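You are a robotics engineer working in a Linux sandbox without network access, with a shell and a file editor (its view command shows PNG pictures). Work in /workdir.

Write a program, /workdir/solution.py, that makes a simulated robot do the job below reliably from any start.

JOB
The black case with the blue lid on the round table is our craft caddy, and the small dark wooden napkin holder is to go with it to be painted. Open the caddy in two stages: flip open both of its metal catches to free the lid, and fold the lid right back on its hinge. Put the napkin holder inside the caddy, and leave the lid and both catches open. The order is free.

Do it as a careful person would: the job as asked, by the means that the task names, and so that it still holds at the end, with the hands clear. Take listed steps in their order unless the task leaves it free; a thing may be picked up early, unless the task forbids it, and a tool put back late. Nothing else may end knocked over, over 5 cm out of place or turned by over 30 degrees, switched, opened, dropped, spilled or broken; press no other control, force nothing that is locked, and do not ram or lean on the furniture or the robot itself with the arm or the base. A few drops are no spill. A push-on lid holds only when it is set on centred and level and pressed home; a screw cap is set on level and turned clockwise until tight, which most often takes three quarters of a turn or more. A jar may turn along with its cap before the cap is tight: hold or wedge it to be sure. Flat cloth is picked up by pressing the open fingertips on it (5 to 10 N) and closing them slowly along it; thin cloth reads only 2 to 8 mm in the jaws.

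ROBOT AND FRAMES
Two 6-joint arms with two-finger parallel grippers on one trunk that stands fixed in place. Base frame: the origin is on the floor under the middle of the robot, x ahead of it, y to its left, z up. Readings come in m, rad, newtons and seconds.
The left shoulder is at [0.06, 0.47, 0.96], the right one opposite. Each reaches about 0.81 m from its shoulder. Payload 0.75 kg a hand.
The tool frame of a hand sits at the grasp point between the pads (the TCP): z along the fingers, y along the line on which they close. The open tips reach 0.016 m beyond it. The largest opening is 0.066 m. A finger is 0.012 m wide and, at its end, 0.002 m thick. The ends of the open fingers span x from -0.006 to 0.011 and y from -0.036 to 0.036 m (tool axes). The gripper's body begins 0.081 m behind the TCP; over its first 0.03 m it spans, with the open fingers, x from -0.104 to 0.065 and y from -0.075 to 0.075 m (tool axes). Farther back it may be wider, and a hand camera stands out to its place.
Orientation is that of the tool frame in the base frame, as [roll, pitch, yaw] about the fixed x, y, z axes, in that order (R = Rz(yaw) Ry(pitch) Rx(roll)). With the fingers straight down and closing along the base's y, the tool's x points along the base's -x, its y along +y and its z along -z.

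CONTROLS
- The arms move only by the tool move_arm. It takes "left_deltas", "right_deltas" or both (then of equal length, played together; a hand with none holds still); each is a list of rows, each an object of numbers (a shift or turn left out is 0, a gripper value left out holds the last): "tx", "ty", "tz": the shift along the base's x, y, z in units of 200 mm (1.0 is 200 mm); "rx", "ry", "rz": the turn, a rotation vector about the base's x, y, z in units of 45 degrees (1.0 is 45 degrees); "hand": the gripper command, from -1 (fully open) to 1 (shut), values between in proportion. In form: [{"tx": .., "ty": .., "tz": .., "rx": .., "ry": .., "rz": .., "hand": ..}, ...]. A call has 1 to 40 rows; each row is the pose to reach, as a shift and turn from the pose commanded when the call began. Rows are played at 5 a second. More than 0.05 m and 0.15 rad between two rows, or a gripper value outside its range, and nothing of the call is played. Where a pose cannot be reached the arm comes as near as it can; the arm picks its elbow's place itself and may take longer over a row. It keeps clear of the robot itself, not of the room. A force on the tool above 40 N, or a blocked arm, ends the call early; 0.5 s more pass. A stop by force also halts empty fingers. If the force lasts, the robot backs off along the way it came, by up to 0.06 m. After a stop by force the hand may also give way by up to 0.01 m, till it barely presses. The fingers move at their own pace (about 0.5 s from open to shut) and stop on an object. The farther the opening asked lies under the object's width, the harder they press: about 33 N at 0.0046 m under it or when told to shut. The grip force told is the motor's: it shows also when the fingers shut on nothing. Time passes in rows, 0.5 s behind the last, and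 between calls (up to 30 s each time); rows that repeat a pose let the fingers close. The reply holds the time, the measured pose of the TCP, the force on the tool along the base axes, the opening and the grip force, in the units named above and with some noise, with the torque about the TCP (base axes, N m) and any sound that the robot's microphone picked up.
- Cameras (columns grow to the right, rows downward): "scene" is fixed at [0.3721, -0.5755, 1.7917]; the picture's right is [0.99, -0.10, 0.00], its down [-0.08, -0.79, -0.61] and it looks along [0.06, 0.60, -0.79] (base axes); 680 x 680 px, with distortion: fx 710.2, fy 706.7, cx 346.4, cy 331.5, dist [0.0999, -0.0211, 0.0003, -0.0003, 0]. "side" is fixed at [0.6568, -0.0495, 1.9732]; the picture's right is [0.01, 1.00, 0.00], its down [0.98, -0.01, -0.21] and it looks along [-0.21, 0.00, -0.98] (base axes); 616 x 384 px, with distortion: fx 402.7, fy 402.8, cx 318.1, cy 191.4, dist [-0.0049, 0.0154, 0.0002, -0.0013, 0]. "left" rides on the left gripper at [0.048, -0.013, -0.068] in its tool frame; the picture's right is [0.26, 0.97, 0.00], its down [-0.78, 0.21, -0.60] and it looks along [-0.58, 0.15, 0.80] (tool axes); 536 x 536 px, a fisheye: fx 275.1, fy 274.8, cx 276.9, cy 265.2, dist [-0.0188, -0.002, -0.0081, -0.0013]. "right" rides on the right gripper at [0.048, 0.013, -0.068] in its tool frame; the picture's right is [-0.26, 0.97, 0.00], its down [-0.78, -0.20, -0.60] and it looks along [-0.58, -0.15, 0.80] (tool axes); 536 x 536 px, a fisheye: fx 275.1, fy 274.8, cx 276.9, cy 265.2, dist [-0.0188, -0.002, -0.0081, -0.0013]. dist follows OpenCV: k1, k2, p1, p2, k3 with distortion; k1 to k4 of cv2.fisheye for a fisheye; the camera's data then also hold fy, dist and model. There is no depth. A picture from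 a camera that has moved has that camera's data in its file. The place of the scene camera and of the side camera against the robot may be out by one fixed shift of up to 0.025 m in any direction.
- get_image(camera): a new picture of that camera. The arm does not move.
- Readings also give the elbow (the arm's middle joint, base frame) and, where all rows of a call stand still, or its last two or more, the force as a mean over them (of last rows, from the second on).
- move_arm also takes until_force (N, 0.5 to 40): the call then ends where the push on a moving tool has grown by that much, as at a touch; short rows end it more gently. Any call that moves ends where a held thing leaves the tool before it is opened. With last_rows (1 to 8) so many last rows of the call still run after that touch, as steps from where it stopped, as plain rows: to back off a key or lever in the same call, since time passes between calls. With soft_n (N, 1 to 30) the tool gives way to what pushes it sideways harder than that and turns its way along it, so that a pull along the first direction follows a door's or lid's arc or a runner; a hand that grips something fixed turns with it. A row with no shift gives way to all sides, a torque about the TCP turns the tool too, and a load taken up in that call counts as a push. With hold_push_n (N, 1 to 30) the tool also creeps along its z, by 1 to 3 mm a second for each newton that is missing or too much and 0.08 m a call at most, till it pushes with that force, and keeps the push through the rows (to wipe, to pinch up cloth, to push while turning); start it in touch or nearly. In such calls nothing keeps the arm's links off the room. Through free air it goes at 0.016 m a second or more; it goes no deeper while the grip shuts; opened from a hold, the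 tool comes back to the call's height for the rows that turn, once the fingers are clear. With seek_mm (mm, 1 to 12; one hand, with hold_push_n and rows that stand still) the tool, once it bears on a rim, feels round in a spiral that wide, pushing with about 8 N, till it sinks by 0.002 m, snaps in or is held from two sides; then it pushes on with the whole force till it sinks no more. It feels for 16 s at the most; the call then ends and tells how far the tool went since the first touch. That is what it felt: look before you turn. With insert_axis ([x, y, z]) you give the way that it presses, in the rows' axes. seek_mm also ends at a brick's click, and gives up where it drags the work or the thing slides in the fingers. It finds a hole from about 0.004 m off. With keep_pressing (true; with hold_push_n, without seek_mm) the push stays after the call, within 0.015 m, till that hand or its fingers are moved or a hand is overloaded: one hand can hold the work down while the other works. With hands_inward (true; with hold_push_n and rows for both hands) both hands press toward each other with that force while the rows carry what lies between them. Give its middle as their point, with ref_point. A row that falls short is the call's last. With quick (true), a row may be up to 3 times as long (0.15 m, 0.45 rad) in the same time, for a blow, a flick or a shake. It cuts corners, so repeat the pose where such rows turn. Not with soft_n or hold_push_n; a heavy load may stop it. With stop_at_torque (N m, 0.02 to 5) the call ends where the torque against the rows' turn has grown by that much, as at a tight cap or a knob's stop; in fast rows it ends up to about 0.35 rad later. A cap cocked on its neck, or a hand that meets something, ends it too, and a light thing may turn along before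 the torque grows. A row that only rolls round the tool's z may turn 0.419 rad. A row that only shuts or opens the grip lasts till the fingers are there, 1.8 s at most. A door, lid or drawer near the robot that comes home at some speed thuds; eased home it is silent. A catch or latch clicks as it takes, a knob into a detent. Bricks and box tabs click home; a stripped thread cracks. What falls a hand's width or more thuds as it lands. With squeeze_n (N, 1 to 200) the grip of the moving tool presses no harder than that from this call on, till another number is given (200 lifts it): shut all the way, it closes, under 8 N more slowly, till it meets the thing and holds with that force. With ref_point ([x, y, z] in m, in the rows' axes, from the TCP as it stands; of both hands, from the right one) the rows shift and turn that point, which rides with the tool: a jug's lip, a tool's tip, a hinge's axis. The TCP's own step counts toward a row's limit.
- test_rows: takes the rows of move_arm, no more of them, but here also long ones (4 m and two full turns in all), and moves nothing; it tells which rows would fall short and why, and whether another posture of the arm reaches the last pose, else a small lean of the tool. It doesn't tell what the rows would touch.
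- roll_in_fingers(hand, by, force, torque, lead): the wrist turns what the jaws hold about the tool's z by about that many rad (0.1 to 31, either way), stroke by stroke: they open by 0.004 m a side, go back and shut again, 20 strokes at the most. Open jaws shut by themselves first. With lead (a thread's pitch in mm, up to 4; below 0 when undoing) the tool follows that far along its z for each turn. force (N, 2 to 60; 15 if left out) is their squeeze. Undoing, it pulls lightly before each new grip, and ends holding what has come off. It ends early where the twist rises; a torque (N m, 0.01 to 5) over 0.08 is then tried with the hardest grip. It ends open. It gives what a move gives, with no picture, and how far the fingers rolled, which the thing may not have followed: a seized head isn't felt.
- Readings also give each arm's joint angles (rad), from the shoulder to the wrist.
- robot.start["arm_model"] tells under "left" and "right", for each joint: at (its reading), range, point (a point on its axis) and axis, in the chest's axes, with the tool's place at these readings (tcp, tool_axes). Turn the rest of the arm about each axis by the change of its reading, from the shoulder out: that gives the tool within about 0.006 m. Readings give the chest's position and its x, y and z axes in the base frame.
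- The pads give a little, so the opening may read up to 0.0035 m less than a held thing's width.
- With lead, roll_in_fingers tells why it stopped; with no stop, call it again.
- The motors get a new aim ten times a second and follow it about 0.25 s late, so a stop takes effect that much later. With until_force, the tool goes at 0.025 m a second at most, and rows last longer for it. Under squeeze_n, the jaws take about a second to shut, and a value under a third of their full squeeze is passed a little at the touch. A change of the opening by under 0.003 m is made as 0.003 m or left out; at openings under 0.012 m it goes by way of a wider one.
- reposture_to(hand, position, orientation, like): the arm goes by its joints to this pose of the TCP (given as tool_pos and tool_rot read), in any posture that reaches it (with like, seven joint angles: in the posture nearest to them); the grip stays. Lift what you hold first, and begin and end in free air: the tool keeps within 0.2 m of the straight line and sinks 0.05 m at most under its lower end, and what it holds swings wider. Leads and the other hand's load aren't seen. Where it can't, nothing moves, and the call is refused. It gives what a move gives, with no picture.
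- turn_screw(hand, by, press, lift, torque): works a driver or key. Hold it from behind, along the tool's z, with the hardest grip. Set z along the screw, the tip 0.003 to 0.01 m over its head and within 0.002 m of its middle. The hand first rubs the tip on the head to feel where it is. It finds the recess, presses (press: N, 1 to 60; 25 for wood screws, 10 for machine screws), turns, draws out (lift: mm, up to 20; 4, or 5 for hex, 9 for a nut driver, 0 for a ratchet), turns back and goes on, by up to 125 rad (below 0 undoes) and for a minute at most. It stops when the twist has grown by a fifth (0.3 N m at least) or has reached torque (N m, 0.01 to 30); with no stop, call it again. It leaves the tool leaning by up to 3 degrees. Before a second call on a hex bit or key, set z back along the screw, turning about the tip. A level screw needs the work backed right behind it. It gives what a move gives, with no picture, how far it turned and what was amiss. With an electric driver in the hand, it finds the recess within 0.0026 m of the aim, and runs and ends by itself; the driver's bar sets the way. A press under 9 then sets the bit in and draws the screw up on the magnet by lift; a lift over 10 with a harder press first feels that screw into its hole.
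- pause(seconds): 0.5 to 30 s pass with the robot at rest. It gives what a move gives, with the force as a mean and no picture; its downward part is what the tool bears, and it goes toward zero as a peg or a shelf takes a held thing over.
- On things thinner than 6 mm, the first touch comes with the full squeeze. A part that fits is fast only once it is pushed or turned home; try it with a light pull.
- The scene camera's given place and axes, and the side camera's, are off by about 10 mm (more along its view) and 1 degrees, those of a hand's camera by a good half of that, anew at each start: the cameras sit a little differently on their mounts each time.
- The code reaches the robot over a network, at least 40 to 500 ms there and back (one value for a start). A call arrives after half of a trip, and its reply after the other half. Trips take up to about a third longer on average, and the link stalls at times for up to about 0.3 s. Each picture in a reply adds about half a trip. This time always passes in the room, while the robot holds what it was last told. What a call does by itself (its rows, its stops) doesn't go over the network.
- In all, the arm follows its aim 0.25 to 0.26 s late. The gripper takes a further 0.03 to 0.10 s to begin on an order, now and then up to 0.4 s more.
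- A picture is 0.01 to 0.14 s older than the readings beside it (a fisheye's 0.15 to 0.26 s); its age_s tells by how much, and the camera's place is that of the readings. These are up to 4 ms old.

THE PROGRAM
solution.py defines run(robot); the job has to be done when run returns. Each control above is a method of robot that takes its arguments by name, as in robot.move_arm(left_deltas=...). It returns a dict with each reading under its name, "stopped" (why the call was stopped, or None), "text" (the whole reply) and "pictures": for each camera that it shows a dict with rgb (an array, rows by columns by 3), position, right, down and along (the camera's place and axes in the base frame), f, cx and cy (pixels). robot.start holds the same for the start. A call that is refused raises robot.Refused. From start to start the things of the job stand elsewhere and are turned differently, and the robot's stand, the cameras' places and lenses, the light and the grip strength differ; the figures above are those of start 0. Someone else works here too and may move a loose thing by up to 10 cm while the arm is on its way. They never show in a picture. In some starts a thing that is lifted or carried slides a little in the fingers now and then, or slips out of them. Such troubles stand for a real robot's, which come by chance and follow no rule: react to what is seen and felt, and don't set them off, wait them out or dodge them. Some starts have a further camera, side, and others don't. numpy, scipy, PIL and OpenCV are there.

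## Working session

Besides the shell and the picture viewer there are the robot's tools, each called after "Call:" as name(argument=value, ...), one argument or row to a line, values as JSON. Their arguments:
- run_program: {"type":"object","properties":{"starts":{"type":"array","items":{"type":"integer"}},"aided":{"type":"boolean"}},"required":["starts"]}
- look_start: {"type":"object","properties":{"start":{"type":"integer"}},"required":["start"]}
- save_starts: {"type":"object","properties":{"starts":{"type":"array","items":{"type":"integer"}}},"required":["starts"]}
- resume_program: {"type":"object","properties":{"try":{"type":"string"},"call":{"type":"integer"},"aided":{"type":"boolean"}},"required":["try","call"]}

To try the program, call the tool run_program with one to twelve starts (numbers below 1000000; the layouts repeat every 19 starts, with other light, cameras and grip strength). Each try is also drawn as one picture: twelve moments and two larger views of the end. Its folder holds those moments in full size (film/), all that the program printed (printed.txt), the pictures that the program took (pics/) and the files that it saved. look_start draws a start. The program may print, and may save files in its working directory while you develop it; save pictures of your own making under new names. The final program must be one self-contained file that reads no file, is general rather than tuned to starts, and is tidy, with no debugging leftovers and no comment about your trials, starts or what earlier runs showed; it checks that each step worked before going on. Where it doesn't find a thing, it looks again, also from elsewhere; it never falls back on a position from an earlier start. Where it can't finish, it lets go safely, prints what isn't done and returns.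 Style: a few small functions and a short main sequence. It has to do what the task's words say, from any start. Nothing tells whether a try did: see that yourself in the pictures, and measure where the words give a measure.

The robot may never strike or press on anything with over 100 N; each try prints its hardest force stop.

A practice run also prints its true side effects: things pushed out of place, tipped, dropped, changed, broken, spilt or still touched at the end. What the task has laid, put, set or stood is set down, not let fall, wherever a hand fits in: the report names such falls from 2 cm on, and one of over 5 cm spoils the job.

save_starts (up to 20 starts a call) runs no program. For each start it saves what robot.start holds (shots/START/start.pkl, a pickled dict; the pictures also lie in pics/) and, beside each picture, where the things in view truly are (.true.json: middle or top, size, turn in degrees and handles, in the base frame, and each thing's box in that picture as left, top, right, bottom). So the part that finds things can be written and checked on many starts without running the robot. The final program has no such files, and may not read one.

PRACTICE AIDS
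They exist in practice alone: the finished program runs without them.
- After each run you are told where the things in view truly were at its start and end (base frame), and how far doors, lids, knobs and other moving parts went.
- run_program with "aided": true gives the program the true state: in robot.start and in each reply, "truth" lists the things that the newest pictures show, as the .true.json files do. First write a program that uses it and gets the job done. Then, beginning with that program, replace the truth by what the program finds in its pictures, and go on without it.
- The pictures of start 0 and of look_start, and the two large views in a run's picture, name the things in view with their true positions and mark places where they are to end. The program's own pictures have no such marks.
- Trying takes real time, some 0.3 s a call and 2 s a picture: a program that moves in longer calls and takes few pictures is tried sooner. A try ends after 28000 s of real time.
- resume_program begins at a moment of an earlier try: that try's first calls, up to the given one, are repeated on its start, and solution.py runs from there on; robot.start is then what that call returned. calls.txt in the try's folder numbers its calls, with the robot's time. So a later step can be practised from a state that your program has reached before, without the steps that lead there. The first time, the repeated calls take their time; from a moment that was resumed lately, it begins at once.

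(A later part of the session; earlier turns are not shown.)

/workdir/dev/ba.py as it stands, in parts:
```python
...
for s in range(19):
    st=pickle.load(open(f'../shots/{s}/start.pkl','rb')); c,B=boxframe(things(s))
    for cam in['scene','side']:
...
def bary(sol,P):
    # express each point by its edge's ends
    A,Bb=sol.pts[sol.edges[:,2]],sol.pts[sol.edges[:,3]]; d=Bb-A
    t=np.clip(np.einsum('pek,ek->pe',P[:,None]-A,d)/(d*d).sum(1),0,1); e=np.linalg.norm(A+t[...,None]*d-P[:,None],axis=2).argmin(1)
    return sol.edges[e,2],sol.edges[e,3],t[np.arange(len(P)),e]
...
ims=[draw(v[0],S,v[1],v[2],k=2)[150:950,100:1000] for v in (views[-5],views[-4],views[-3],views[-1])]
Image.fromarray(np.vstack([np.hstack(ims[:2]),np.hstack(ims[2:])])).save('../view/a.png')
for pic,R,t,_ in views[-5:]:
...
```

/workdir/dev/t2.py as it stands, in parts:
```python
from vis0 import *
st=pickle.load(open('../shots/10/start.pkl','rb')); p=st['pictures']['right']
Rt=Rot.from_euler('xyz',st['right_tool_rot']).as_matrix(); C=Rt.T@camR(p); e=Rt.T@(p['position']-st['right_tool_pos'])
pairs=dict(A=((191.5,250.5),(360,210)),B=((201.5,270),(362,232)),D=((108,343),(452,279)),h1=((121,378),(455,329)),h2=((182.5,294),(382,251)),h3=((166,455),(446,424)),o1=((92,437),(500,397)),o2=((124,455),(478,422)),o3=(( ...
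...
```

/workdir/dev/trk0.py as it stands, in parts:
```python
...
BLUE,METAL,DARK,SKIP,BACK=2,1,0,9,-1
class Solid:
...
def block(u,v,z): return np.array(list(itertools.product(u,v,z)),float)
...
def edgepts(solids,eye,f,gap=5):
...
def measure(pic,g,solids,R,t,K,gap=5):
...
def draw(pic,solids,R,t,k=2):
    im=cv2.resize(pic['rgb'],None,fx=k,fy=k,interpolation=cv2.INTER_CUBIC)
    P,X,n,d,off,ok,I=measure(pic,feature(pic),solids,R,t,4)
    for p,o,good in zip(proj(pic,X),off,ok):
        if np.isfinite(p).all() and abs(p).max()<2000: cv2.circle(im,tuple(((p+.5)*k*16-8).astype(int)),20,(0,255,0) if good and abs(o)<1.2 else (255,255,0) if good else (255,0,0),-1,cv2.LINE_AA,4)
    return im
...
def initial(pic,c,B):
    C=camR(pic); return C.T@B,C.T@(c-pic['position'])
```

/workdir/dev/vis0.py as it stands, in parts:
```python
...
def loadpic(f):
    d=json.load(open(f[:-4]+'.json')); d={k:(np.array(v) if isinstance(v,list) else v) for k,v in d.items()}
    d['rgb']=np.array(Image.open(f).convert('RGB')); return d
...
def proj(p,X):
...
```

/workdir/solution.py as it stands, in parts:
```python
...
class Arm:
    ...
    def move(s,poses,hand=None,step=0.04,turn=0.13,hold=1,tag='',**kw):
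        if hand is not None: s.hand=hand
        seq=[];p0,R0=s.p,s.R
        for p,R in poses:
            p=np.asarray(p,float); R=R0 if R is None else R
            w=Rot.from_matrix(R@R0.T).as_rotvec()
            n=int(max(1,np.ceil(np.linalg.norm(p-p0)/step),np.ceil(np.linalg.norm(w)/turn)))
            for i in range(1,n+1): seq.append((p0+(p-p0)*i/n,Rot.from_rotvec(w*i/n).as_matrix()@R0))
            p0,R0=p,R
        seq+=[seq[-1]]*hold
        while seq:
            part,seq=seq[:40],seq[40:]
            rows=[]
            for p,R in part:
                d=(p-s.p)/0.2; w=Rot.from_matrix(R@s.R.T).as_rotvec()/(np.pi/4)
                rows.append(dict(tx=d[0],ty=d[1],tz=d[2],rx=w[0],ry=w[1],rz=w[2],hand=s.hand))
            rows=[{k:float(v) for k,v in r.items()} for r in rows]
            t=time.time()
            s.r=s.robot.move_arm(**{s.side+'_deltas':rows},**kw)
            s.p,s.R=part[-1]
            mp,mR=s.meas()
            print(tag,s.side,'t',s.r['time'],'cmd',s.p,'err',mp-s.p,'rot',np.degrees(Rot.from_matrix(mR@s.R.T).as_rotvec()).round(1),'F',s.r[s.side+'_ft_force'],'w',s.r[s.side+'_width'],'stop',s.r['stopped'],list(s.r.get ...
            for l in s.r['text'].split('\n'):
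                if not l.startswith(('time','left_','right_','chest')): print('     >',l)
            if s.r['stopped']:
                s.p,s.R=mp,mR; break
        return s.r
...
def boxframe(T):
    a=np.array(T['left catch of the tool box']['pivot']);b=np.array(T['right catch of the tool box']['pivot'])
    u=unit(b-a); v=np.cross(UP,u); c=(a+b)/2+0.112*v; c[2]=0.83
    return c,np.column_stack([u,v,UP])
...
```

```bash
cd /workdir/dev && cat > ba2.py <<'E'
from trk0 import *
import trk0
F0=dict(ax=0.004,bx=-0.0055,tz=0.016,tz2=0.016,ty=0.033,th=0.002,ex=0.016,ey=0.050,cx=-0.010,cy=0.036)
def fmodel(q,half=0.033):
    S=[]
    for s in(-1,1):
        d=half-0.033
        pts=np.array([[q['ax'],q['ty'],q['tz']],[q['bx'],q['ty'],q['tz2']],[q['ax'],q['ty']+q['th'],q['tz']],[q['bx'],q['ty']+q['th'],q['tz2']],[q['ex'],q['cy'],-0.035],[q['ex'],q['ey'],-0.035],[q['cx'],q['cy'],-0.035],[q['cx'],q['ey'],-0.035]])
        S.append(Solid((pts+[0,d,0])*[1,s,1],DARK))
        S.append(Solid((block([-0.014,0.026],[0.034,0.062],[-0.031,-0.075])+[0,d,0])*[1,s,1],SKIP))
    return S
def red(pic): return -pic['rgb'][...,0].astype(np.float32)
trk0.feature=red
views=[]
for s in range(19):
    st=pickle.load(open(f'../shots/{s}/start.pkl','rb'))
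    for h in['left','right']:
        pic=st['pictures'][h]; Rt=Rot.from_euler('xyz',st[h+'_tool_rot']).as_matrix(); R,t=initial(pic,np.array(st[h+'_tool_pos']),Rt)
        views.append([pic,R,t,R,t])
q=dict(F0); keys=[k for k in q if k not in('th',)]
S=fmodel(q)
from scipy.ndimage import gaussian_filter
for v in views:
    pic,R,t=v[:3]; g=gaussian_filter(red(pic),2); P,N,Sg,I=edgepts(S,-R.T@t,pic['f'],8); X=P@R.T+t; n=N@R.T*np.linalg.norm(X,axis=1)[:,None]/pic['f']*4
    G=np.array(list(itertools.product(np.arange(-12,13,1.5)/1000,repeat=3)))
    val=lambda Y:map_coordinates(g,proj(pic,(Y[None]+G[:,None]).reshape(-1,3)).T[::-1],order=1).reshape(len(G),-1)
    sc=np.clip(val(X-n)-val(X+n),-30,30).mean(1); v[2]=t+G[sc.argmax()]
def bary(sol,P):
    A,Bb=sol.pts[sol.edges[:,2]],sol.pts[sol.edges[:,3]]; d=Bb-A
    t=np.clip(np.einsum('pek,ek->pe',P[:,None]-A,d)/(d*d).sum(1),0,1); e=np.linalg.norm(A+t[...,None]*d-P[:,None],axis=2).argmin(1)
    return sol.edges[e,2],sol.edges[e,3],t[np.arange(len(P)),e]
L=np.diag([1/0.006**2]*3+[1/0.0035**2]*3)
for it,K in enumerate([14,14,12,10,8,8,6,6,5,4,4,3,3,3]):
    S=fmodel(q); dS=[[(b.pts-a.pts)/1e-4 for a,b in zip(S,fmodel({**q,k:q[k]+1e-4}))] for k in keys]
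    rows=[]
    for pic,R,t,R0,t0 in views:
        P,X,n,d,off,ok,I=measure(pic,red(pic),S,R,t,K,gap=3)
        Jq=np.zeros((len(P),len(keys))); N=n@R
        for i in set(I):
            m=I==i; ia,ib,tt=bary(S[i],P[m])
            for k in range(len(keys)): Jq[m,k]=((dS[k][i][ia]*(1-tt[:,None])+dS[k][i][ib]*tt[:,None])*N[m]).sum(1)/d[m]
        Q=R@R0.T; tot=np.r_[Rot.from_matrix(Q).as_rotvec(),t-Q@t0]
        rows.append((np.hstack([np.cross(X,n),n])[ok]/d[ok,None],Jq[ok],off[ok],tot))
    xq=np.zeros(len(keys)); xs=[np.zeros(6) for _ in views]
    for j in range(8):
        sg=max(0.8,K*0.7**j); H=np.eye(len(keys))/0.003**2; g=np.zeros(len(keys)); keep=[]
        for (J,Jq,y,tot),x in zip(rows,xs):
            w=1/(1+((y-J@x-Jq@xq)/sg)**2)**2
            A=np.linalg.inv(J.T@(w[:,None]*J)+L); C=J.T@(w[:,None]*Jq); b=J.T@(w*y)-L@tot
            H+=Jq.T@(w[:,None]*Jq)-C.T@A@C; g+=Jq.T@(w*y)-C.T@A@b; keep.append((A,C,b))
        xq=np.linalg.solve(H,g); xs=[A@(b-C@xq) for A,C,b in keep]
    for k,x in zip(keys,xq): q[k]+=x
    for v,x in zip(views,xs):
        Q=Rot.from_rotvec(x[:3]).as_matrix(); v[1],v[2]=Q@v[1],Q@v[2]+x[3:]
    print(it,np.median(np.abs(np.concatenate([y-J@x-Jq@xq for (J,Jq,y,_),x in zip(rows,xs)]))))
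print({k:round(float(v),4) for k,v in q.items()}); print(dict(zip(keys,np.sqrt(np.diag(np.linalg.inv(H))).round(4).tolist())))
T=np.array([r[3] for r in rows]); print(T.mean(0),T.std(0)); print([len(r[2]) for r in rows])
print(np.array([-v[1].T@v[2]+v[3].T@v[4] for v in views])[::2].mean(0),np.array([-v[1].T@v[2]+v[3].T@v[4] for v in views])[1::2].mean(0))
S=fmodel(q)
ims=[draw(v[0],S,v[1],v[2],k=2)[320:860,120:1020] for v in (views[0],views[1],views[10],views[15])]
Image.fromarray(np.vstack([np.hstack(ims[:2]),np.hstack(ims[2:])])).save('../view/a.png')
E
time python3 ba2.py
```

```text
0 0.1730189338713488
1 0.12598606972311577
2 0.11636913922907399
3 0.11183504442927777
4 0.10964998842166218
5 0.10855867500671768
6 0.10883178138736005
7 0.10791580500006581
8 0.10708496727436055
9 0.10597975322687377
10 0.10574399829470936
11 0.10499036771845964
12 0.105770946753524
13 0.10627273456555919
{'ax': 0.0156, 'bx': 0.0076, 'tz': 0.0021, 'tz2': 0.0021, 'ty': 0.0275, 'th': 0.002, 'ex': 0.0236, 'ey': 0.0441, 'cx': -0.0051, 'cy': 0.0308}
{'ax': 0.0007, 'bx': 0.0008, 'tz': 0.0008, 'tz2': 0.0008, 'ty': 0.0004, 'ex': 0.0006, 'ey': 0.0008, 'cx': 0.0009, 'cy': 0.0005}
[ 0.0001 -0.0018  0.0023  0.0002 -0.0003 -0.0008] [0.0037 0.0046 0.0076 0.0042 0.0031 0.0062]
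[164, 160, 152, 167, 137, 166, 126, 167, 170, 133, 127, 165, 128, 147, 124, 135, 139, 144, 119, 172, 136, 148, 141, 161, 131, 164, 127, 139, 120, 162, 138, 162, 124, 141, 122, 171, 141, 156]
[-0.0013  0.0032  0.    ] [ 0.0013 -0.0029  0.0009]
real	0m4.596s
user	0m4.317s
sys	0m0.458s
```

View /workdir/view/a.png

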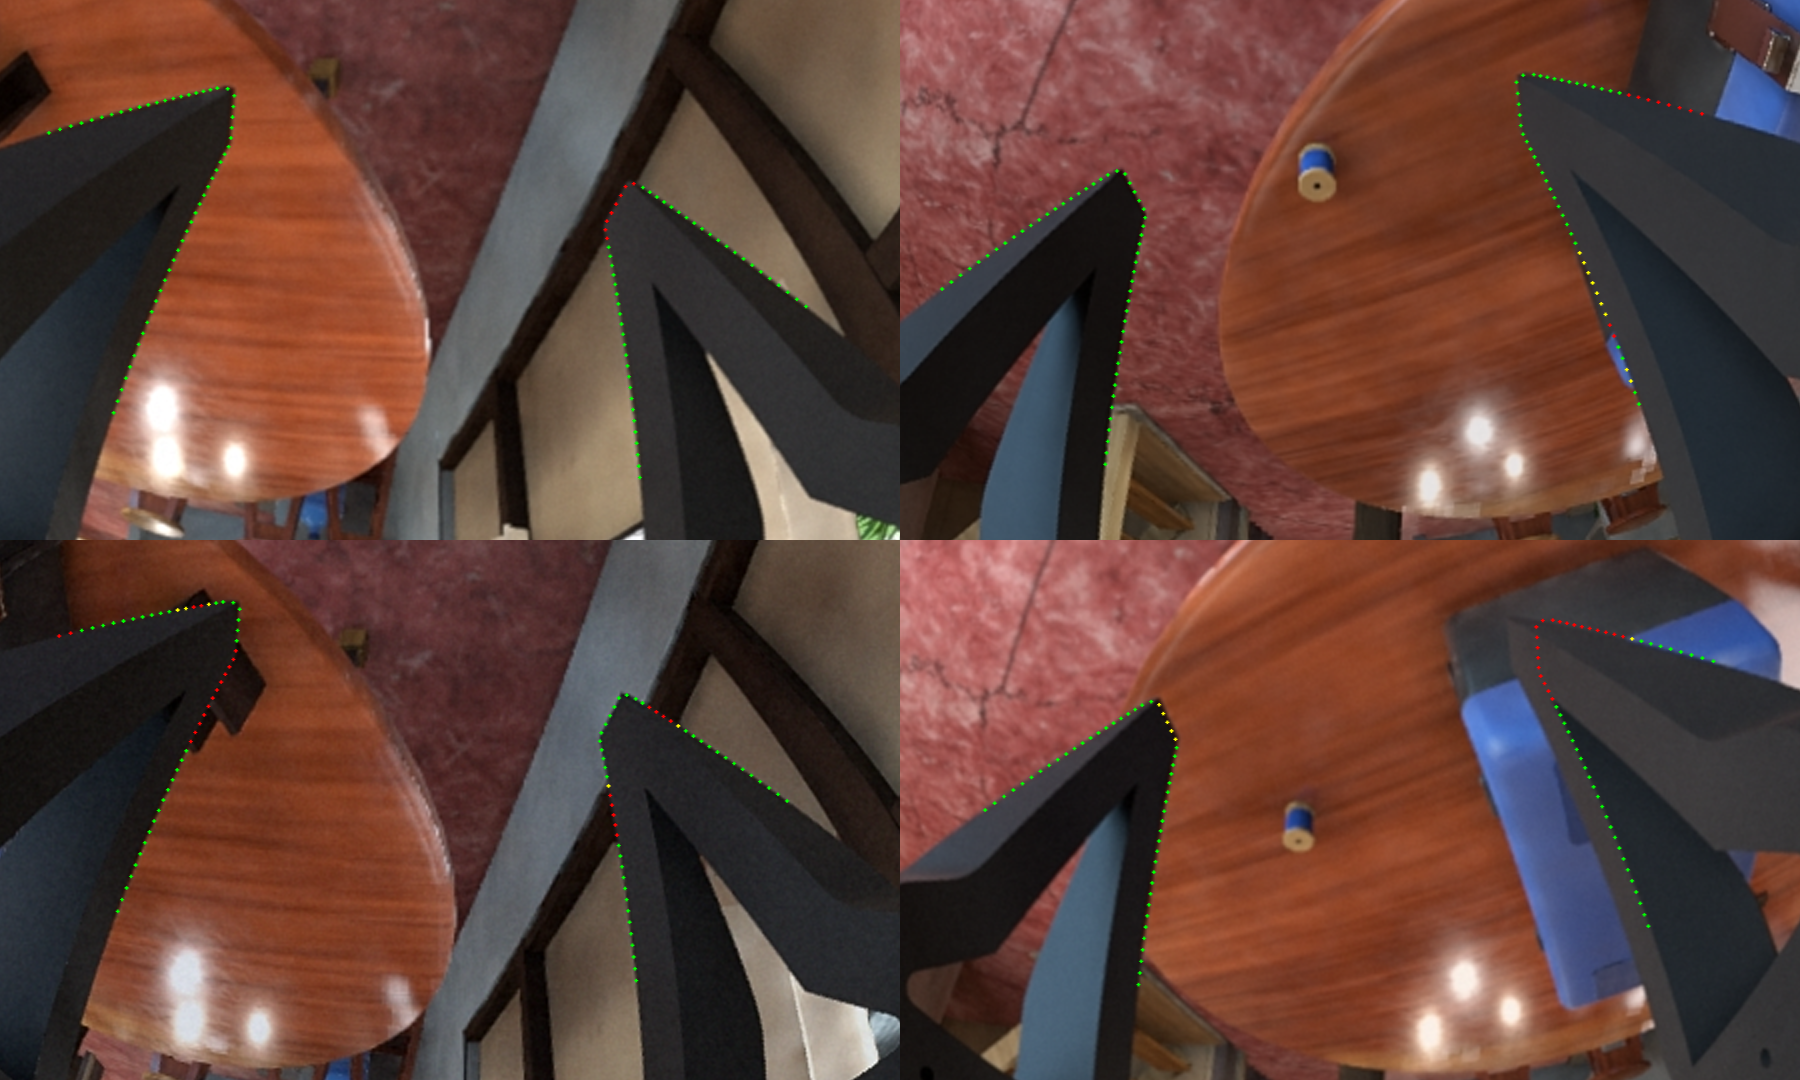

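```bash
cd /workdir/dev && sed -i "s/if k not in('th',)/if k not in('th','ty')/; s#L=np.diag(\[1/0.006\*\*2\]\*3+\[1/0.0035\*\*2\]\*3)#L=np.diag([1/0.006**2]*3+[1/0.005**2]*3)#" ba2.py && cat >> ba2.py <<'E'
v=views[21]; pic=loadpic('../runs/002_start10/pics/008_right.png')
Image.fromarray(np.hstack([draw(pic,fmodel(q,0),v[1],v[2],k=4)[800:1500,600:1600],draw(v[0],S,v[1],v[2],k=4)[800:1500,600:1600]])).save('../view/a.png')
print(np.array([-v[1].T@v[2]+v[3].T@v[4] for v in views]).round(4).T)
E
python3 ba2.py | tail -12
```

```text
13 0.10472356817389394
{'ax': 0.0093, 'bx': -0.0006, 'tz': 0.0153, 'tz2': 0.0153, 'ty': 0.033, 'th': 0.002, 'ex': 0.02, 'ey': 0.0549, 'cx': -0.0175, 'cy': 0.0374}
{'ax': 0.0007, 'bx': 0.0007, 'tz': 0.0008, 'tz2': 0.0008, 'ex': 0.0008, 'ey': 0.0007, 'cx': 0.0008, 'cy': 0.0002}
[ 0.     -0.0017  0.0023  0.0002 -0.0002 -0.0002] [0.0035 0.0045 0.0077 0.0039 0.0036 0.0074]
[169, 162, 149, 169, 136, 164, 130, 170, 169, 134, 129, 166, 128, 144, 118, 134, 132, 142, 113, 176, 138, 145, 138, 155, 128, 163, 126, 135, 117, 162, 135, 166, 120, 138, 122, 171, 138, 155]
[-0.0015  0.0014 -0.0003] [ 0.0015 -0.001   0.0003]
[[-0.0005 -0.0019 -0.0008 -0.      0.0015 -0.0016 -0.0096 -0.0117 -0.0073  0.0012 -0.0026  0.0063 -0.0063 -0.0013 -0.0006  0.0013  0.0013  0.0019  0.004  -0.0044  0.0046  0.0087  0.0014  0.0002
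   0.0029  0.0036 -0.0001  0.0122 -0.0005  0.0012 -0.0054  0.0027 -0.0001  0.0089 -0.0096 -0.001  -0.      0.0017]
 [ 0.0013  0.0015  0.0054  0.0012  0.0024 -0.0012 -0.0069 -0.0087 -0.0061  0.      0.0022 -0.0058  0.0001  0.004   0.0023 -0.0027  0.002   0.0019 -0.0014 -0.0098  0.0019  0.0015  0.0017  0.0017
  -0.004  -0.0048  0.0047 -0.0012  0.0017  0.0038  0.0015 -0.0013  0.0055  0.0008  0.0058 -0.0007  0.0058  0.0007]
 [ 0.0062  0.0075 -0.002   0.0028 -0.0047  0.0016  0.0213  0.0042  0.0117 -0.0062  0.0016  0.0017 -0.001  -0.0041 -0.007   0.003  -0.0051 -0.0009 -0.0125  0.011  -0.0018 -0.0057 -0.0039 -0.0003
  -0.001   0.0011  0.0002 -0.0139 -0.0021  0.0007 -0.002   0.0098 -0.0052 -0.0072  0.0043  0.0036 -0.0035 -0.0025]]
```

View /workdir/view/a.png

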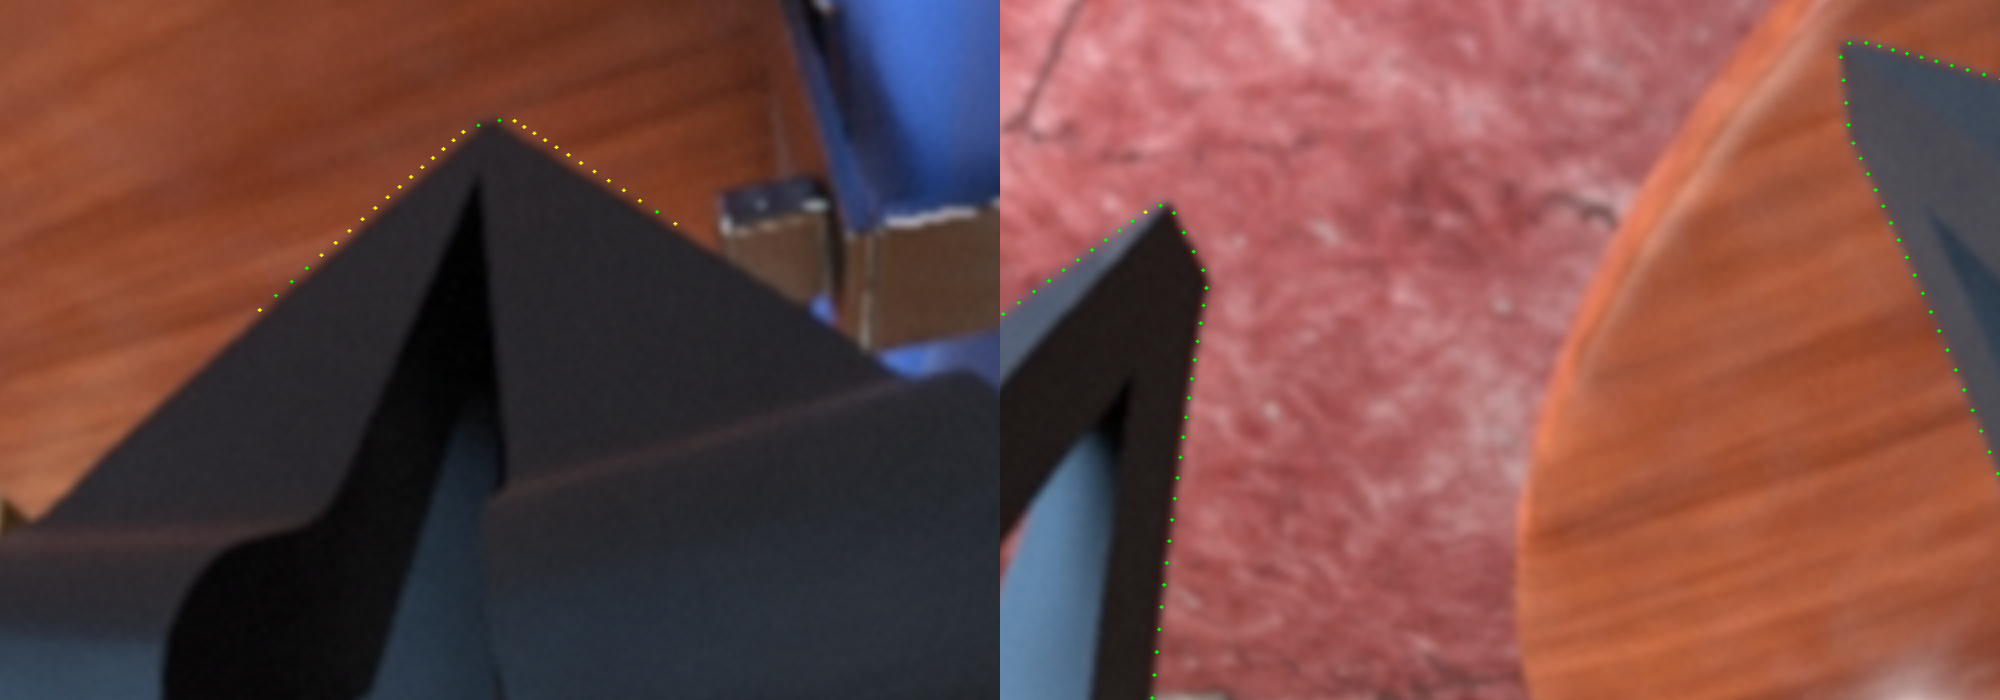

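```bash
cd /workdir/dev && cat > lib1.py <<'E'
import itertools, copy, pickle, time
import numpy as np, cv2
from scipy.spatial import ConvexHull
from scipy.spatial.transform import Rotation as Rot
from scipy.ndimage import map_coordinates, gaussian_filter
np.set_printoptions(precision=4, suppress=True, linewidth=200)
UP=np.array([0,0,1.]); inv=np.linalg.inv; norm=np.linalg.norm
BLUE,METAL,DARK,SKIP,BACK=2,1,0,9,-1
def unit(v):
    v=np.asarray(v,float); return v/norm(v)
def pose(p=(0,0,0),R=None):
    T=np.eye(4); T[:3,3]=p
    if R is not None: T[:3,:3]=Rot.from_rotvec(R).as_matrix() if np.ndim(R)==1 else R
    return T
def apply(T,P): return np.asarray(P)@T[:3,:3].T+T[:3,3]
def about(point,rotvec): return pose(point,rotvec)@pose(-np.asarray(point))
def rotvec(R): return Rot.from_matrix(R[:3,:3]).as_rotvec()
def frame(z,xhint=None,yhint=None):
    z=unit(z)
    if yhint is not None:
        x=unit(np.cross(yhint,z)); y=np.cross(z,x)
    else:
        y=unit(np.cross(z,xhint)); x=np.cross(y,z)
    return np.column_stack([x,y,z])
def proj(p,X):
    k=p['dist']; x,y,z=np.moveaxis(np.asarray(X),-1,0)
    if p['model']=='fisheye':
        r=np.hypot(x,y)+1e-12; t=np.arctan2(r,z)
        s=t*np.polyval([*k[::-1],1],np.minimum(t,1.3)**2)/r; a,b=x*s,y*s
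    else:
        x,y=x/z,y/z; r2=x*x+y*y; s=1+r2*(k[0]+r2*(k[1]+r2*k[4]))
        a=x*s+2*k[2]*x*y+k[3]*(r2+2*x*x); b=y*s+k[2]*(r2+2*y*y)+2*k[3]*x*y
    return np.stack([p['f']*a+p['cx'],p['fy']*b+p['cy']],-1)
def campose(p): return pose(p['position'],Rot.from_matrix(np.column_stack([p['right'],p['down'],p['along']])).as_matrix())
class Solid:
    def __init__(s,pts,kind):
        h=ConvexHull(pts); s.pts=np.asarray(pts,float); s.kind=kind; s.faces=h.equations
        s.edges=np.array([(i,j,*np.delete(h.simplices[i],k)) for i in range(len(h.simplices)) for k,j in enumerate(h.neighbors[i]) if i<j])
        s.planes=np.unique(h.equations.round(7),axis=0)
    def at(s,T,kind=None):
        o=copy.copy(s); o.pts=apply(T,s.pts); Ti=inv(T); o.faces=s.faces@Ti; o.planes=s.planes@Ti
        if kind is not None:o.kind=kind
        return o
    def outline(s,gap):
        front=s.faces[:,3]>0; e=s.edges[front[s.edges[:,0]]!=front[s.edges[:,1]]]
        a,b=s.pts[e[:,2]],s.pts[e[:,3]]; n=np.cross(a,b); ln=norm(n,axis=1)
        k=np.maximum(1,np.round(ln/norm(a,axis=1)/norm(b,axis=1)/gap)).astype(int)
        n*=(np.sign(-n@s.pts.mean(0))/ln)[:,None]
        i=np.repeat(np.arange(len(k)),k); t=(np.arange(len(i))-(np.cumsum(k)-k)[i]+.5)/k[i]
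        return a[i]+t[:,None]*(b-a)[i],n[i]
    def hit(s,D):
        den=D@s.planes[:,:3].T; t=-s.planes[:,3]/np.where(np.abs(den)<1e-12,1e-12,den)
        a=np.where(den<0,t,0).max(1); b=np.where(den>=0,t,np.inf).min(1)
        return np.where(a<b,a,np.inf)
def block(u,v,z): return np.array(list(itertools.product(u,v,z)),float)
def ring(a,b,z,r=0.0135):
    return np.array([(su*(a-r+r*np.cos(x)),sv*(b-r+r*np.sin(x)),z) for su in(-1,1) for sv in(-1,1) for x in np.linspace(0,np.pi/2,4)])
BODY=Solid(np.vstack([ring(0.1933,0.0971,0),ring(0.1995,0.1037,0.123)]),DARK)
LID=[Solid(np.vstack([ring(0.2,0.104,0.124)]+[ring(0.1836+0.0146*np.cos(x),0.0875+0.0146*np.cos(x),0.1645+0.0146*np.sin(x)) for x in np.linspace(0.1,np.pi/2,4)]),BLUE),
     Solid(block([-0.034,0.034],[-0.1102,-0.1],[0.127,0.133]),BLUE),
     Solid(block([-0.068,0.068],[-0.0103,0.0103],[0.188,0.1946]),METAL)]+[
     Solid(np.vstack([block([s*0.068],[-0.0103,0.0103],[0.188,0.1946]),block([s*0.084,s*0.076],[-0.0103,0.0103],[0.179])]),METAL) for s in(-1,1)]
CATCH=[Solid(block([-0.0163,0.0163],v,z),METAL) for v,z in[([-0.116,-0.112],[0.102,0.1844]),([-0.116,-0.0846],[0.1814,0.1844])]]+[Solid(block([-0.0103,0.0103],[-0.131,-0.116],[0.170,0.176]),METAL)]
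MOUNT=Solid(block([-0.024,0.024],[-0.111,-0.1],[0.092,0.138]),SKIP)
HINGE=np.array([0,0.106,0.124]); PIVOT=np.array([0,-0.112,0.104])
def lidT(a): return about(HINGE,[-np.radians(a),0,0])
def catchT(u,a): return pose([u,0,0])@about(PIVOT,[np.radians(a),0,0])
def caddy(catches=(0,0),lid=0):
    S=[BODY]+[s.at(lidT(lid)) for s in LID]
    for u,a in zip((-0.112,0.112),catches): S+=[s.at(catchT(u,a)) for s in CATCH]+[MOUNT.at(pose([u,0,0]))]
    return S
FTIP=np.vstack([block([-0.0006,0.0093],[0,0.002],[0.0153]),block([-0.0175,0.02],[0.0044,0.022],[-0.035])])
FREAR=block([-0.024,0.03],[0.004,0.04],[-0.031,-0.085])
FINGERS={s:[Solid(FTIP*[1,s,1],DARK),Solid(FREAR*[1,s,1],SKIP)] for s in(-1,1)}
def fingers(width,kind=None): return [f.at(pose([0,s*width/2,0]),kind) for s in(-1,1) for f in FINGERS[s]]
def edgepts(solids,f,gap=5):
    out=[s.outline(gap/f) if s.kind!=SKIP else (np.zeros((0,3)),)*2 for s in solids]
    X,N=[np.vstack(a) for a in zip(*out)]; I=np.repeat(np.arange(len(out)),[len(o[0]) for o in out])
    N=N*norm(X,axis=1)[:,None]/f
    D=np.vstack([X+k*N for k in(-2.5,-0.3,0.3,3)]); T=np.array([s.hit(D) for s in solids])
    who=np.where(np.isfinite(T.min(0)),T.argmin(0),-1).reshape(4,-1)
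    ki2,ki,ko,ko2=np.array([s.kind for s in solids]+[BACK])[who]
    ok=(who[1]==I)&(ki2==ki)&(ko==ko2)&(ko!=SKIP)&(ko!=ki)&((ki==BLUE)|(ko==BLUE)|((ki==DARK)&(ko==BACK)))
    return X[ok],N[ok],np.sign(ki-ko)[ok]
def blueness(pic):
    a=pic['rgb'].astype(np.float32); return a[...,2]-a[...,0]
def darkness(pic): return -pic['rgb'][...,0].astype(np.float32)
def sample(pic,g,X):
    px=proj(pic,X); return map_coordinates(g,[px[...,1],px[...,0]],order=1,cval=np.nan)
def measure(pic,g,solids,K):
    X,N,S=edgepts(solids,pic['f'])
    val=sample(pic,g,X[:,None]+np.arange(-K-3,K+4)[:,None]*N[:,None])*S[:,None]
    seen=np.isfinite(val[:,K+3]); X,N,val=X[seen],N[seen],val[seen]
    step=np.nan_to_num(np.lib.stride_tricks.sliding_window_view(val,7,1)@[.2,.4,.4,0,-.4,-.4,-.2])
    j=(np.minimum(step,60+0.2*step)*(1-0.5*(np.arange(-K,K+1)/K)**2)).argmax(1)
    jj=np.clip(j,1,2*K-1); r=np.arange(len(j)); a,b,c=step[r,jj-1],step[r,jj],step[r,jj+1]
    off=jj-K+np.clip((a-c)/(2*np.minimum(a+c-2*b,-1e-6)),-1,1)
    return X,N,off,(b>14)&(j==jj)
def refine(pic,g,solids,T,fixed=(),Ks=(24,16,10,6,4,3),sig=(0.08,0.03)):
    tot=np.zeros(6); L=np.diag(np.repeat(sig,3)**-2.)
    for K in Ks:
        X,N,off,ok=measure(pic,g,[s.at(T) for s in solids]+list(fixed),K)
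        J=(np.hstack([np.cross(X,N),N])/(N*N).sum(1)[:,None])[ok]; y=off[ok]; x=np.zeros(6)
        for it in range(8):
            sg=max(0.7,K*0.6**it*0.7); w=0.2/(1+((y-J@x)/sg)**2)**2/sg**2
            H=J.T@(w[:,None]*J)+L; x=np.linalg.solve(H,J.T@(w*y)-L@tot)
        tot+=x; T=pose(x[3:],x[:3])@T
    return T,dict(n=len(X),inl=int((np.abs(y-J@x)<1.2).sum()),sd=np.sqrt(np.diag(inv(H))).round(4))
def draw(pic,g,solids,k=2):
    im=cv2.resize(pic['rgb'],None,fx=k,fy=k,interpolation=cv2.INTER_CUBIC)
    X,N,off,ok=measure(pic,g,solids,4)
    for p,o,good in zip(proj(pic,X),off,ok):
        cv2.circle(im,tuple(((p+.5)*k*16-8).astype(int)),20,(0,255,0) if good and abs(o)<1.2 else (255,255,0) if good else (255,0,0),-1,cv2.LINE_AA,4)
    return im
def toolpose(r,side): return pose(r[side+'_tool_pos'],Rot.from_euler('xyz',r[side+'_tool_rot']).as_matrix())
def calibrate(pic,T,width):
    S=fingers(width); g=darkness(pic); X,N,_=edgepts([s.at(T) for s in S],pic['f'],8)
    G=block(np.arange(-12,13,1.5),np.arange(-12,13,1.5),np.arange(-24,25,2))[:,None]/1000; gs=gaussian_filter(g,2)
    sc=np.nan_to_num(np.clip(sample(pic,gs,X-4*N+G)-sample(pic,gs,X+4*N+G),-30,30)).mean(1)
    return refine(pic,g,S,pose(G[sc.argmax(),0])@T,Ks=(8,5,3,3),sig=(0.005,0.01))
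def fk(m,q):
    T=pose([0,0,0.96])
    for p,a,d in zip(m['point'],m['axis'],np.array(q)-m['at']): T=T@about(p,np.array(a)*d)
    return T@pose(m['tcp'],np.array(m['tool_axes']).T)
def iknum(m,T,q):
    q=np.array(q,float)
    def err(q):
        F=fk(m,q); return np.r_[T[:3,3]-F[:3,3],0.2*rotvec(T@inv(F))]
    for _ in range(5):
        e=err(q); J=np.array([(e-err(q+1e-4*d))/1e-4 for d in np.eye(7)]).T
        q+=np.linalg.solve(J.T@J+1e-6*np.eye(7),J.T@e)
    return q
LOG=[]
class Arm:
    def __init__(s,robot,side):
        s.robot=robot; s.side=side; s.r=robot.start; s.cmd=s.read(); s.hand=-1; s.m=robot.start['arm_model'][side]
        pic=robot.start['pictures'][side]; s.eye,q=calibrate(pic,inv(campose(pic))@s.cmd,s.r[side+'_width']); print('calib',q)
        s.shift=np.zeros(3); s.turn=np.eye(3)
    def read(s): return toolpose(s.r,s.side)
    def true(s):
        T=s.read(); return pose(T[:3,3]+s.shift,T[:3,:3]@s.turn)
    def tocmd(s,T): return pose(T[:3,3]-s.shift,T[:3,:3]@s.turn.T)
    def see(s,box,solids,tag=''):
        x=s.robot.get_image(camera=s.side); pic=x['pictures'][s.side]; s.truth=x.get('truth')
        F=[f.at(s.eye) for f in fingers(s.r[s.side+'_width'],SKIP)]
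        T,q=refine(pic,blueness(pic),solids,s.eye@inv(s.true())@box,F)
        tool=box@inv(T)@s.eye; rd=s.read(); s.shift=tool[:3,3]-rd[:3,3]; s.turn=rd[:3,:3].T@tool[:3,:3]
        print('  see',tag,q,'shift',s.shift,'turn(tool)',np.degrees(rotvec(s.turn)).round(1),'turn(base)',np.degrees(rotvec(tool@inv(rd))).round(1),'tip in box',apply(inv(box)@tool,[0.0045,0,0.0155]))
        LOG.append(('see',s.side,s.r[s.side+'_joint angles'],rd,tool,q))
        return pic
    def move(s,poses,hand=None,step=0.04,turn=0.13,hold=1,tag='',**kw):
        if hand is not None: s.hand=hand
        seq=[];A=s.cmd
        for T in poses:
            w=rotvec(T@inv(A)); d=T[:3,3]-A[:3,3]
            n=int(max(1,np.ceil(norm(d)/step),np.ceil(norm(w)/turn)))
            seq+=[pose(A[:3,3]+d*i/n,Rot.from_rotvec(w*i/n).as_matrix()@A[:3,:3]) for i in range(1,n+1)]; A=T
        seq+=[seq[-1]]*hold
        while seq:
            part,seq=seq[:40],seq[40:]
            rows=[dict(zip('tx ty tz rx ry rz hand'.split(),map(float,[*(T[:3,3]-s.cmd[:3,3])/0.2,*rotvec(T@inv(s.cmd))/(np.pi/4),s.hand]))) for T in part]
            s.r=s.robot.move_arm(**{s.side+'_deltas':rows},**kw)
            s.cmd=part[-1]; M=s.read(); q=s.r[s.side+'_joint angles']; dq=np.delete(q-iknum(s.m,s.cmd,q),2)
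            LOG.append(('move',s.side,q,s.cmd,M,s.r[s.side+'_ft_force'],s.r[s.side+'_ft_torque'],tag))
            print(tag,s.side[0],'t',s.r['time'],'err',(1000*(M-s.cmd)[:3,3]).round(1),'dq',np.degrees(dq).round(1),'F',s.r[s.side+'_ft_force'],'w',s.r[s.side+'_width'],s.r['stopped'] or '',state(s.r))
            for l in s.r['text'].split('\n'):
                if not l.startswith(('time','left','right','chest')): print('     >',l)
            if s.r['stopped']:
                s.cmd=M; break
        return s.r
    def go(s,Ts,**kw): return s.move([s.tocmd(T) for T in Ts],**kw)
    def settle(s,T,tol=0.002,n=3):
        for _ in range(n):
            M=s.true(); e=T[:3,3]-M[:3,3]
            if norm(e)<tol: break
            s.move([pose(s.cmd[:3,3]+0.8*e,s.cmd[:3,:3])],tag='  settle')
def truth(r):
    return {x['name']:x for x in r['truth']}
def state(r):
    if 'truth' not in r: return ''
    T=truth(r); return ' '.join(f"{k.split()[0]}:{T[k]['now']}" for k in T if 'tool box' in k and 'now' in T[k])+(str(T['tool box']['centre']) if 'tool box' in T else '')
def boxpose(r):
    T=truth(r)
    a=np.array(T['left catch of the tool box']['pivot']);b=np.array(T['right catch of the tool box']['pivot'])
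    u=unit(b-a); v=np.cross(UP,u); c=(a+b)/2+0.112*v; c[2]=0.83
    return pose(c,np.column_stack([u,v,UP]))
TIP=np.array([0.0045,0,0.0155])
def tipat(p,R): return pose(p,R)@pose(-TIP)
E
cat > e2.py <<'E'
def run(robot):
    box=boxpose(robot.start); A=Arm(robot,'right')
    at=lambda p,R:box@tipat(p,R)
    R=frame([0.1,0,-1],xhint=[0,-1,0])
    A.go([at([-0.112,-0.11,0.27],R)],hold=2,tag='above'); A.see(box,caddy())
    T=at([-0.112,-0.07,0.21],R)
    A.go([T],hand=1,hold=2,tag='near'); A.see(box,caddy()); A.settle(T); A.see(box,caddy())
    base=A.cmd.copy(); cur=A.true()
    def rel(p): return pose((at(p,R)-cur)[:3,3])@base
    for z in (0.195,0.185,0.179,0.174):
        A.move([rel([-0.112,-0.07,z])],tag=f'z{z}'); print('      tip',apply(inv(box)@A.true(),TIP))
    A.see(box,caddy())
    for v,z in [(-0.08,0.174),(-0.09,0.174),(-0.1,0.174),(-0.11,0.174),(-0.125,0.174),(-0.14,0.17),(-0.155,0.15),(-0.165,0.13),(-0.17,0.11),(-0.17,0.098)]:
        A.move([rel([-0.112,v,z])],tag=f'v{v} z{z}',step=0.005); print('      tip',apply(inv(box)@A.true(),TIP))
        if v in(-0.1,-0.14): robot.get_image(camera='scene')
    robot.get_image(camera='scene')
    A.move([rel([-0.112,-0.16,0.22])],tag='up'); A.see(box,caddy((95,0))); robot.get_image(camera='scene')
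    R=frame([0.7,0,-1],xhint=[-1,0,0]); u=0.112
    T=at([u,-0.07,0.22],R); A.go([at([-0.05,-0.12,0.26],frame([0.3,0,-1],xhint=[-1,-1,0])),T],hold=2,tag='near'); A.see(box,caddy((95,0))); A.settle(T); A.see(box,caddy((95,0)))
    base=A.cmd.copy(); cur=A.true()
    for z in (0.195,0.185,0.179,0.174):
        A.move([rel([u,-0.07,z])],tag=f'z{z}'); print('      tip',apply(inv(box)@A.true(),TIP))
    A.see(box,caddy((95,0)))
    for v,z in [(-0.08,0.174),(-0.09,0.174),(-0.1,0.174),(-0.11,0.174),(-0.125,0.174),(-0.14,0.17),(-0.155,0.15),(-0.165,0.13),(-0.17,0.11),(-0.17,0.098)]:
        A.move([rel([u,v,z])],tag=f'v{v} z{z}',step=0.005); print('      tip',apply(inv(box)@A.true(),TIP))
        if v in(-0.1,-0.14): robot.get_image(camera='scene')
    A.move([rel([u,-0.16,0.24])],tag='up'); A.see(box,caddy((95,95))); robot.get_image(camera='scene')
    pickle.dump(LOG,open('log.pkl','wb'))
E
cat lib1.py e2.py > ../solution.py; python3 -c "
from lib1 import *
st=pickle.load(open('../shots/10/start.pkl','rb'))
class R: start=st
t=time.time(); A=Arm(R,'right'); print(time.time()-t, inv(A.eye)); print(fk(A.m,st['right_joint angles'])-A.read())
"
```

```text
calib {'n': 92, 'inl': 91, 'sd': array([0.0045, 0.0046, 0.0026, 0.0005, 0.0004, 0.0004])}
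0.11366081237792969 [[-0.2571 -0.7754 -0.5767  0.0567]
 [ 0.9664 -0.2087 -0.1502  0.0142]
 [-0.0039 -0.596   0.803  -0.0729]
 [ 0.      0.      0.      1.    ]]
[[-0.     -0.0003  0.0014 -0.0002]
 [-0.0003  0.      0.0004  0.    ]
 [-0.0014  0.0004 -0.     -0.0001]
 [ 0.      0.      0.      0.    ]]
```

Call:
run_program(
  starts=[10],
  aided=true,
)

```text
start 10: the program ran to its end; ended at 64 s after 53 calls; force stops 4, the hardest at 40 N; side effects: none; picture: runs/003_start10/film.png
truly, at the start (base frame, m): left catch of the tool box middle [0.45, -0.17, 0.987], turned to -0.0 degrees (shut 0.0, open 95.0); right catch of the tool box middle [0.674, -0.163, 0.987], turned to -0.0 degrees (shut 0.0, open 95.0); tool box lid middle [0.558, -0.056, 0.997], turned to -0.0 degrees (shut 0.0, open 105.0); napkin holder middle [0.529, 0.391, 0.867], turned -44.0 degrees; tool box middle [0.558, -0.055, 0.891], turned 2.0 degrees; blue reel of thread middle [0.468, -0.3, 0.85], turned 90.0 degrees
truly, at the end (base frame, m): left catch of the tool box middle [0.457, -0.227, 0.987], turned to -0.0 degrees (shut 0.0, open 95.0); right catch of the tool box middle [0.676, -0.182, 0.987], turned to -0.0 degrees (shut 0.0, open 95.0); tool box lid middle [0.544, -0.096, 0.997], turned to -0.0 degrees (shut 0.0, open 105.0); napkin holder middle [0.529, 0.391, 0.867], turned -44.0 degrees; tool box middle [0.544, -0.095, 0.891], turned 12.0 degrees; blue reel of thread middle [0.468, -0.3, 0.85], turned 90.0 degrees
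truly, parts that move: left catch of the tool box turns from 0 (shut) to 95 (open) degrees: -0 at the start, -0 to 0.1 on the way, -0 at the end; right catch of the tool box turns from 0 (shut) to 95 (open) degrees: -0 at the start, -0 to -0 on the way, -0 at the end; tool box lid turns from 0 (shut) to 105 (open) degrees: -0 at the start, -0 to -0 on the way, -0 at the end
0215 -0.1342  0.1851]
v-0.1 z0.174 r t 48.7 err [-397.1 -171.5   88.9] dq [-940.4 -597.7 1126.4 1867.6 -246.8  813.6] F [28.2, 17.8, 9.7] w 0.0  left:-0.0 right:-0.0 tool:-0.0[0.544, -0.095, 0.891]
     > stops so far: 4, the hardest at 40 N
      tip [ 0.0216 -0.1445  0.1855]
v-0.11 z0.174 r t 50.4 err [-397.7 -171.    89.3] dq [ -69.3  390.4 -561.6  -26.8  249.8 -517.8] F [28.4, 17.8, 11.2] w 0.0  left:-0.0 right:-0.0 tool:-0.0[0.544, -0.095, 0.891]
     > stops so far: 4, the hardest at 40 N
      tip [ 0.021  -0.1539  0.1859]
v-0.125 z0.174 r t 51.9 err [-397.5 -171.5   90.5] dq [  10.7 -241.9  437.8   52.  -238.  -172.3] F [26.9, 15.6, 10.4] w 0.0  left:-0.0 right:-0.0 tool:-0.0[0.544, -0.095, 0.891]
     > stops so far: 4, the hardest at 40 N
      tip [ 0.0213 -0.1694  0.1871]
v-0.14 z0.17 r t 53.6 err [-397.2 -171.8   91.1] dq [    9.8   480.6 -1091.7  -262.    611.5  -293.3] F [25.9, 13.6, 10.0] w 0.0  left:-0.0 right:-0.0 tool:-0.0[0.544, -0.095, 0.891]
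     > stops so far: 4, the hardest at 40 N
      tip [ 0.0215 -0.1847  0.1837]
v-0.155 z0.15 r t 55.8 err [-398.  -172.4   92.2] dq [    0.4 -1400.7  2779.4   -90.9 -1324.3   300.7] F [25.0, 13.1, 7.9] w 0.0  left:-0.0 right:-0.0 tool:-0.0[0.544, -0.095, 0.891]
     > stops so far: 4, the hardest at 40 N
      tip [ 0.0207 -0.2003  0.1648]
v-0.165 z0.13 r t 57.8 err [-399.1 -173.4   92.5] dq [ -0.9 -93.2 146.3  -3.8 -39.1 -19. ] F [23.8, 11.6, 6.0] w 0.0  left:-0.0 right:-0.0 tool:-0.0[0.544, -0.095, 0.891]
     > stops so far: 4, the hardest at 40 N
      tip [ 0.0196 -0.2112  0.1451]
v-0.17 z0.11 r t 59.7 err [-399.8 -172.8   92.5] dq [ -1.2 -59.2  76.7  -6.4  -4.1 -22.7] F [22.7, 11.0, 4.7] w 0.0  left:-0.0 right:-0.0 tool:-0.0[0.544, -0.095, 0.891]
     > stops so far: 4, the hardest at 40 N
      tip [ 0.0189 -0.2156  0.1251]
v-0.17 z0.098 r t 61.2 err [-399.8 -173.6   95. ] dq [ -1.1 -52.5  56.1   7.9   9.5 -40.7] F [19.9, 9.8, 5.4] w 0.0  left:-0.0 right:-0.0 tool:-0.0[0.544, -0.095, 0.891]
     > stops so far: 4, the hardest at 40 N
      tip [ 0.0189 -0.2164  0.1156]
up r t 63.0 err [-399.8 -175.2  108.3] dq [   1.   -49.5   65.2   18.2  184.1 1028.6] F [-26.7, -12.7, -19.1] w 0.0  left:-0.0 right:-0.0 tool:-0.0[0.544, -0.095, 0.891]
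     > stops so far: 4, the hardest at 40 N
  see  {'n': 111, 'inl': 29, 'sd': array([0.0265, 0.0368, 0.0462, 0.0171, 0.0136, 0.0129])} shift [ 0.014   0.0089 -0.0393] turn(tool) [2.1 3.8 3.2] turn(base) [-2.3  2.3 -4.3] tip in box [ 0.024  -0.1983  0.2535]
```

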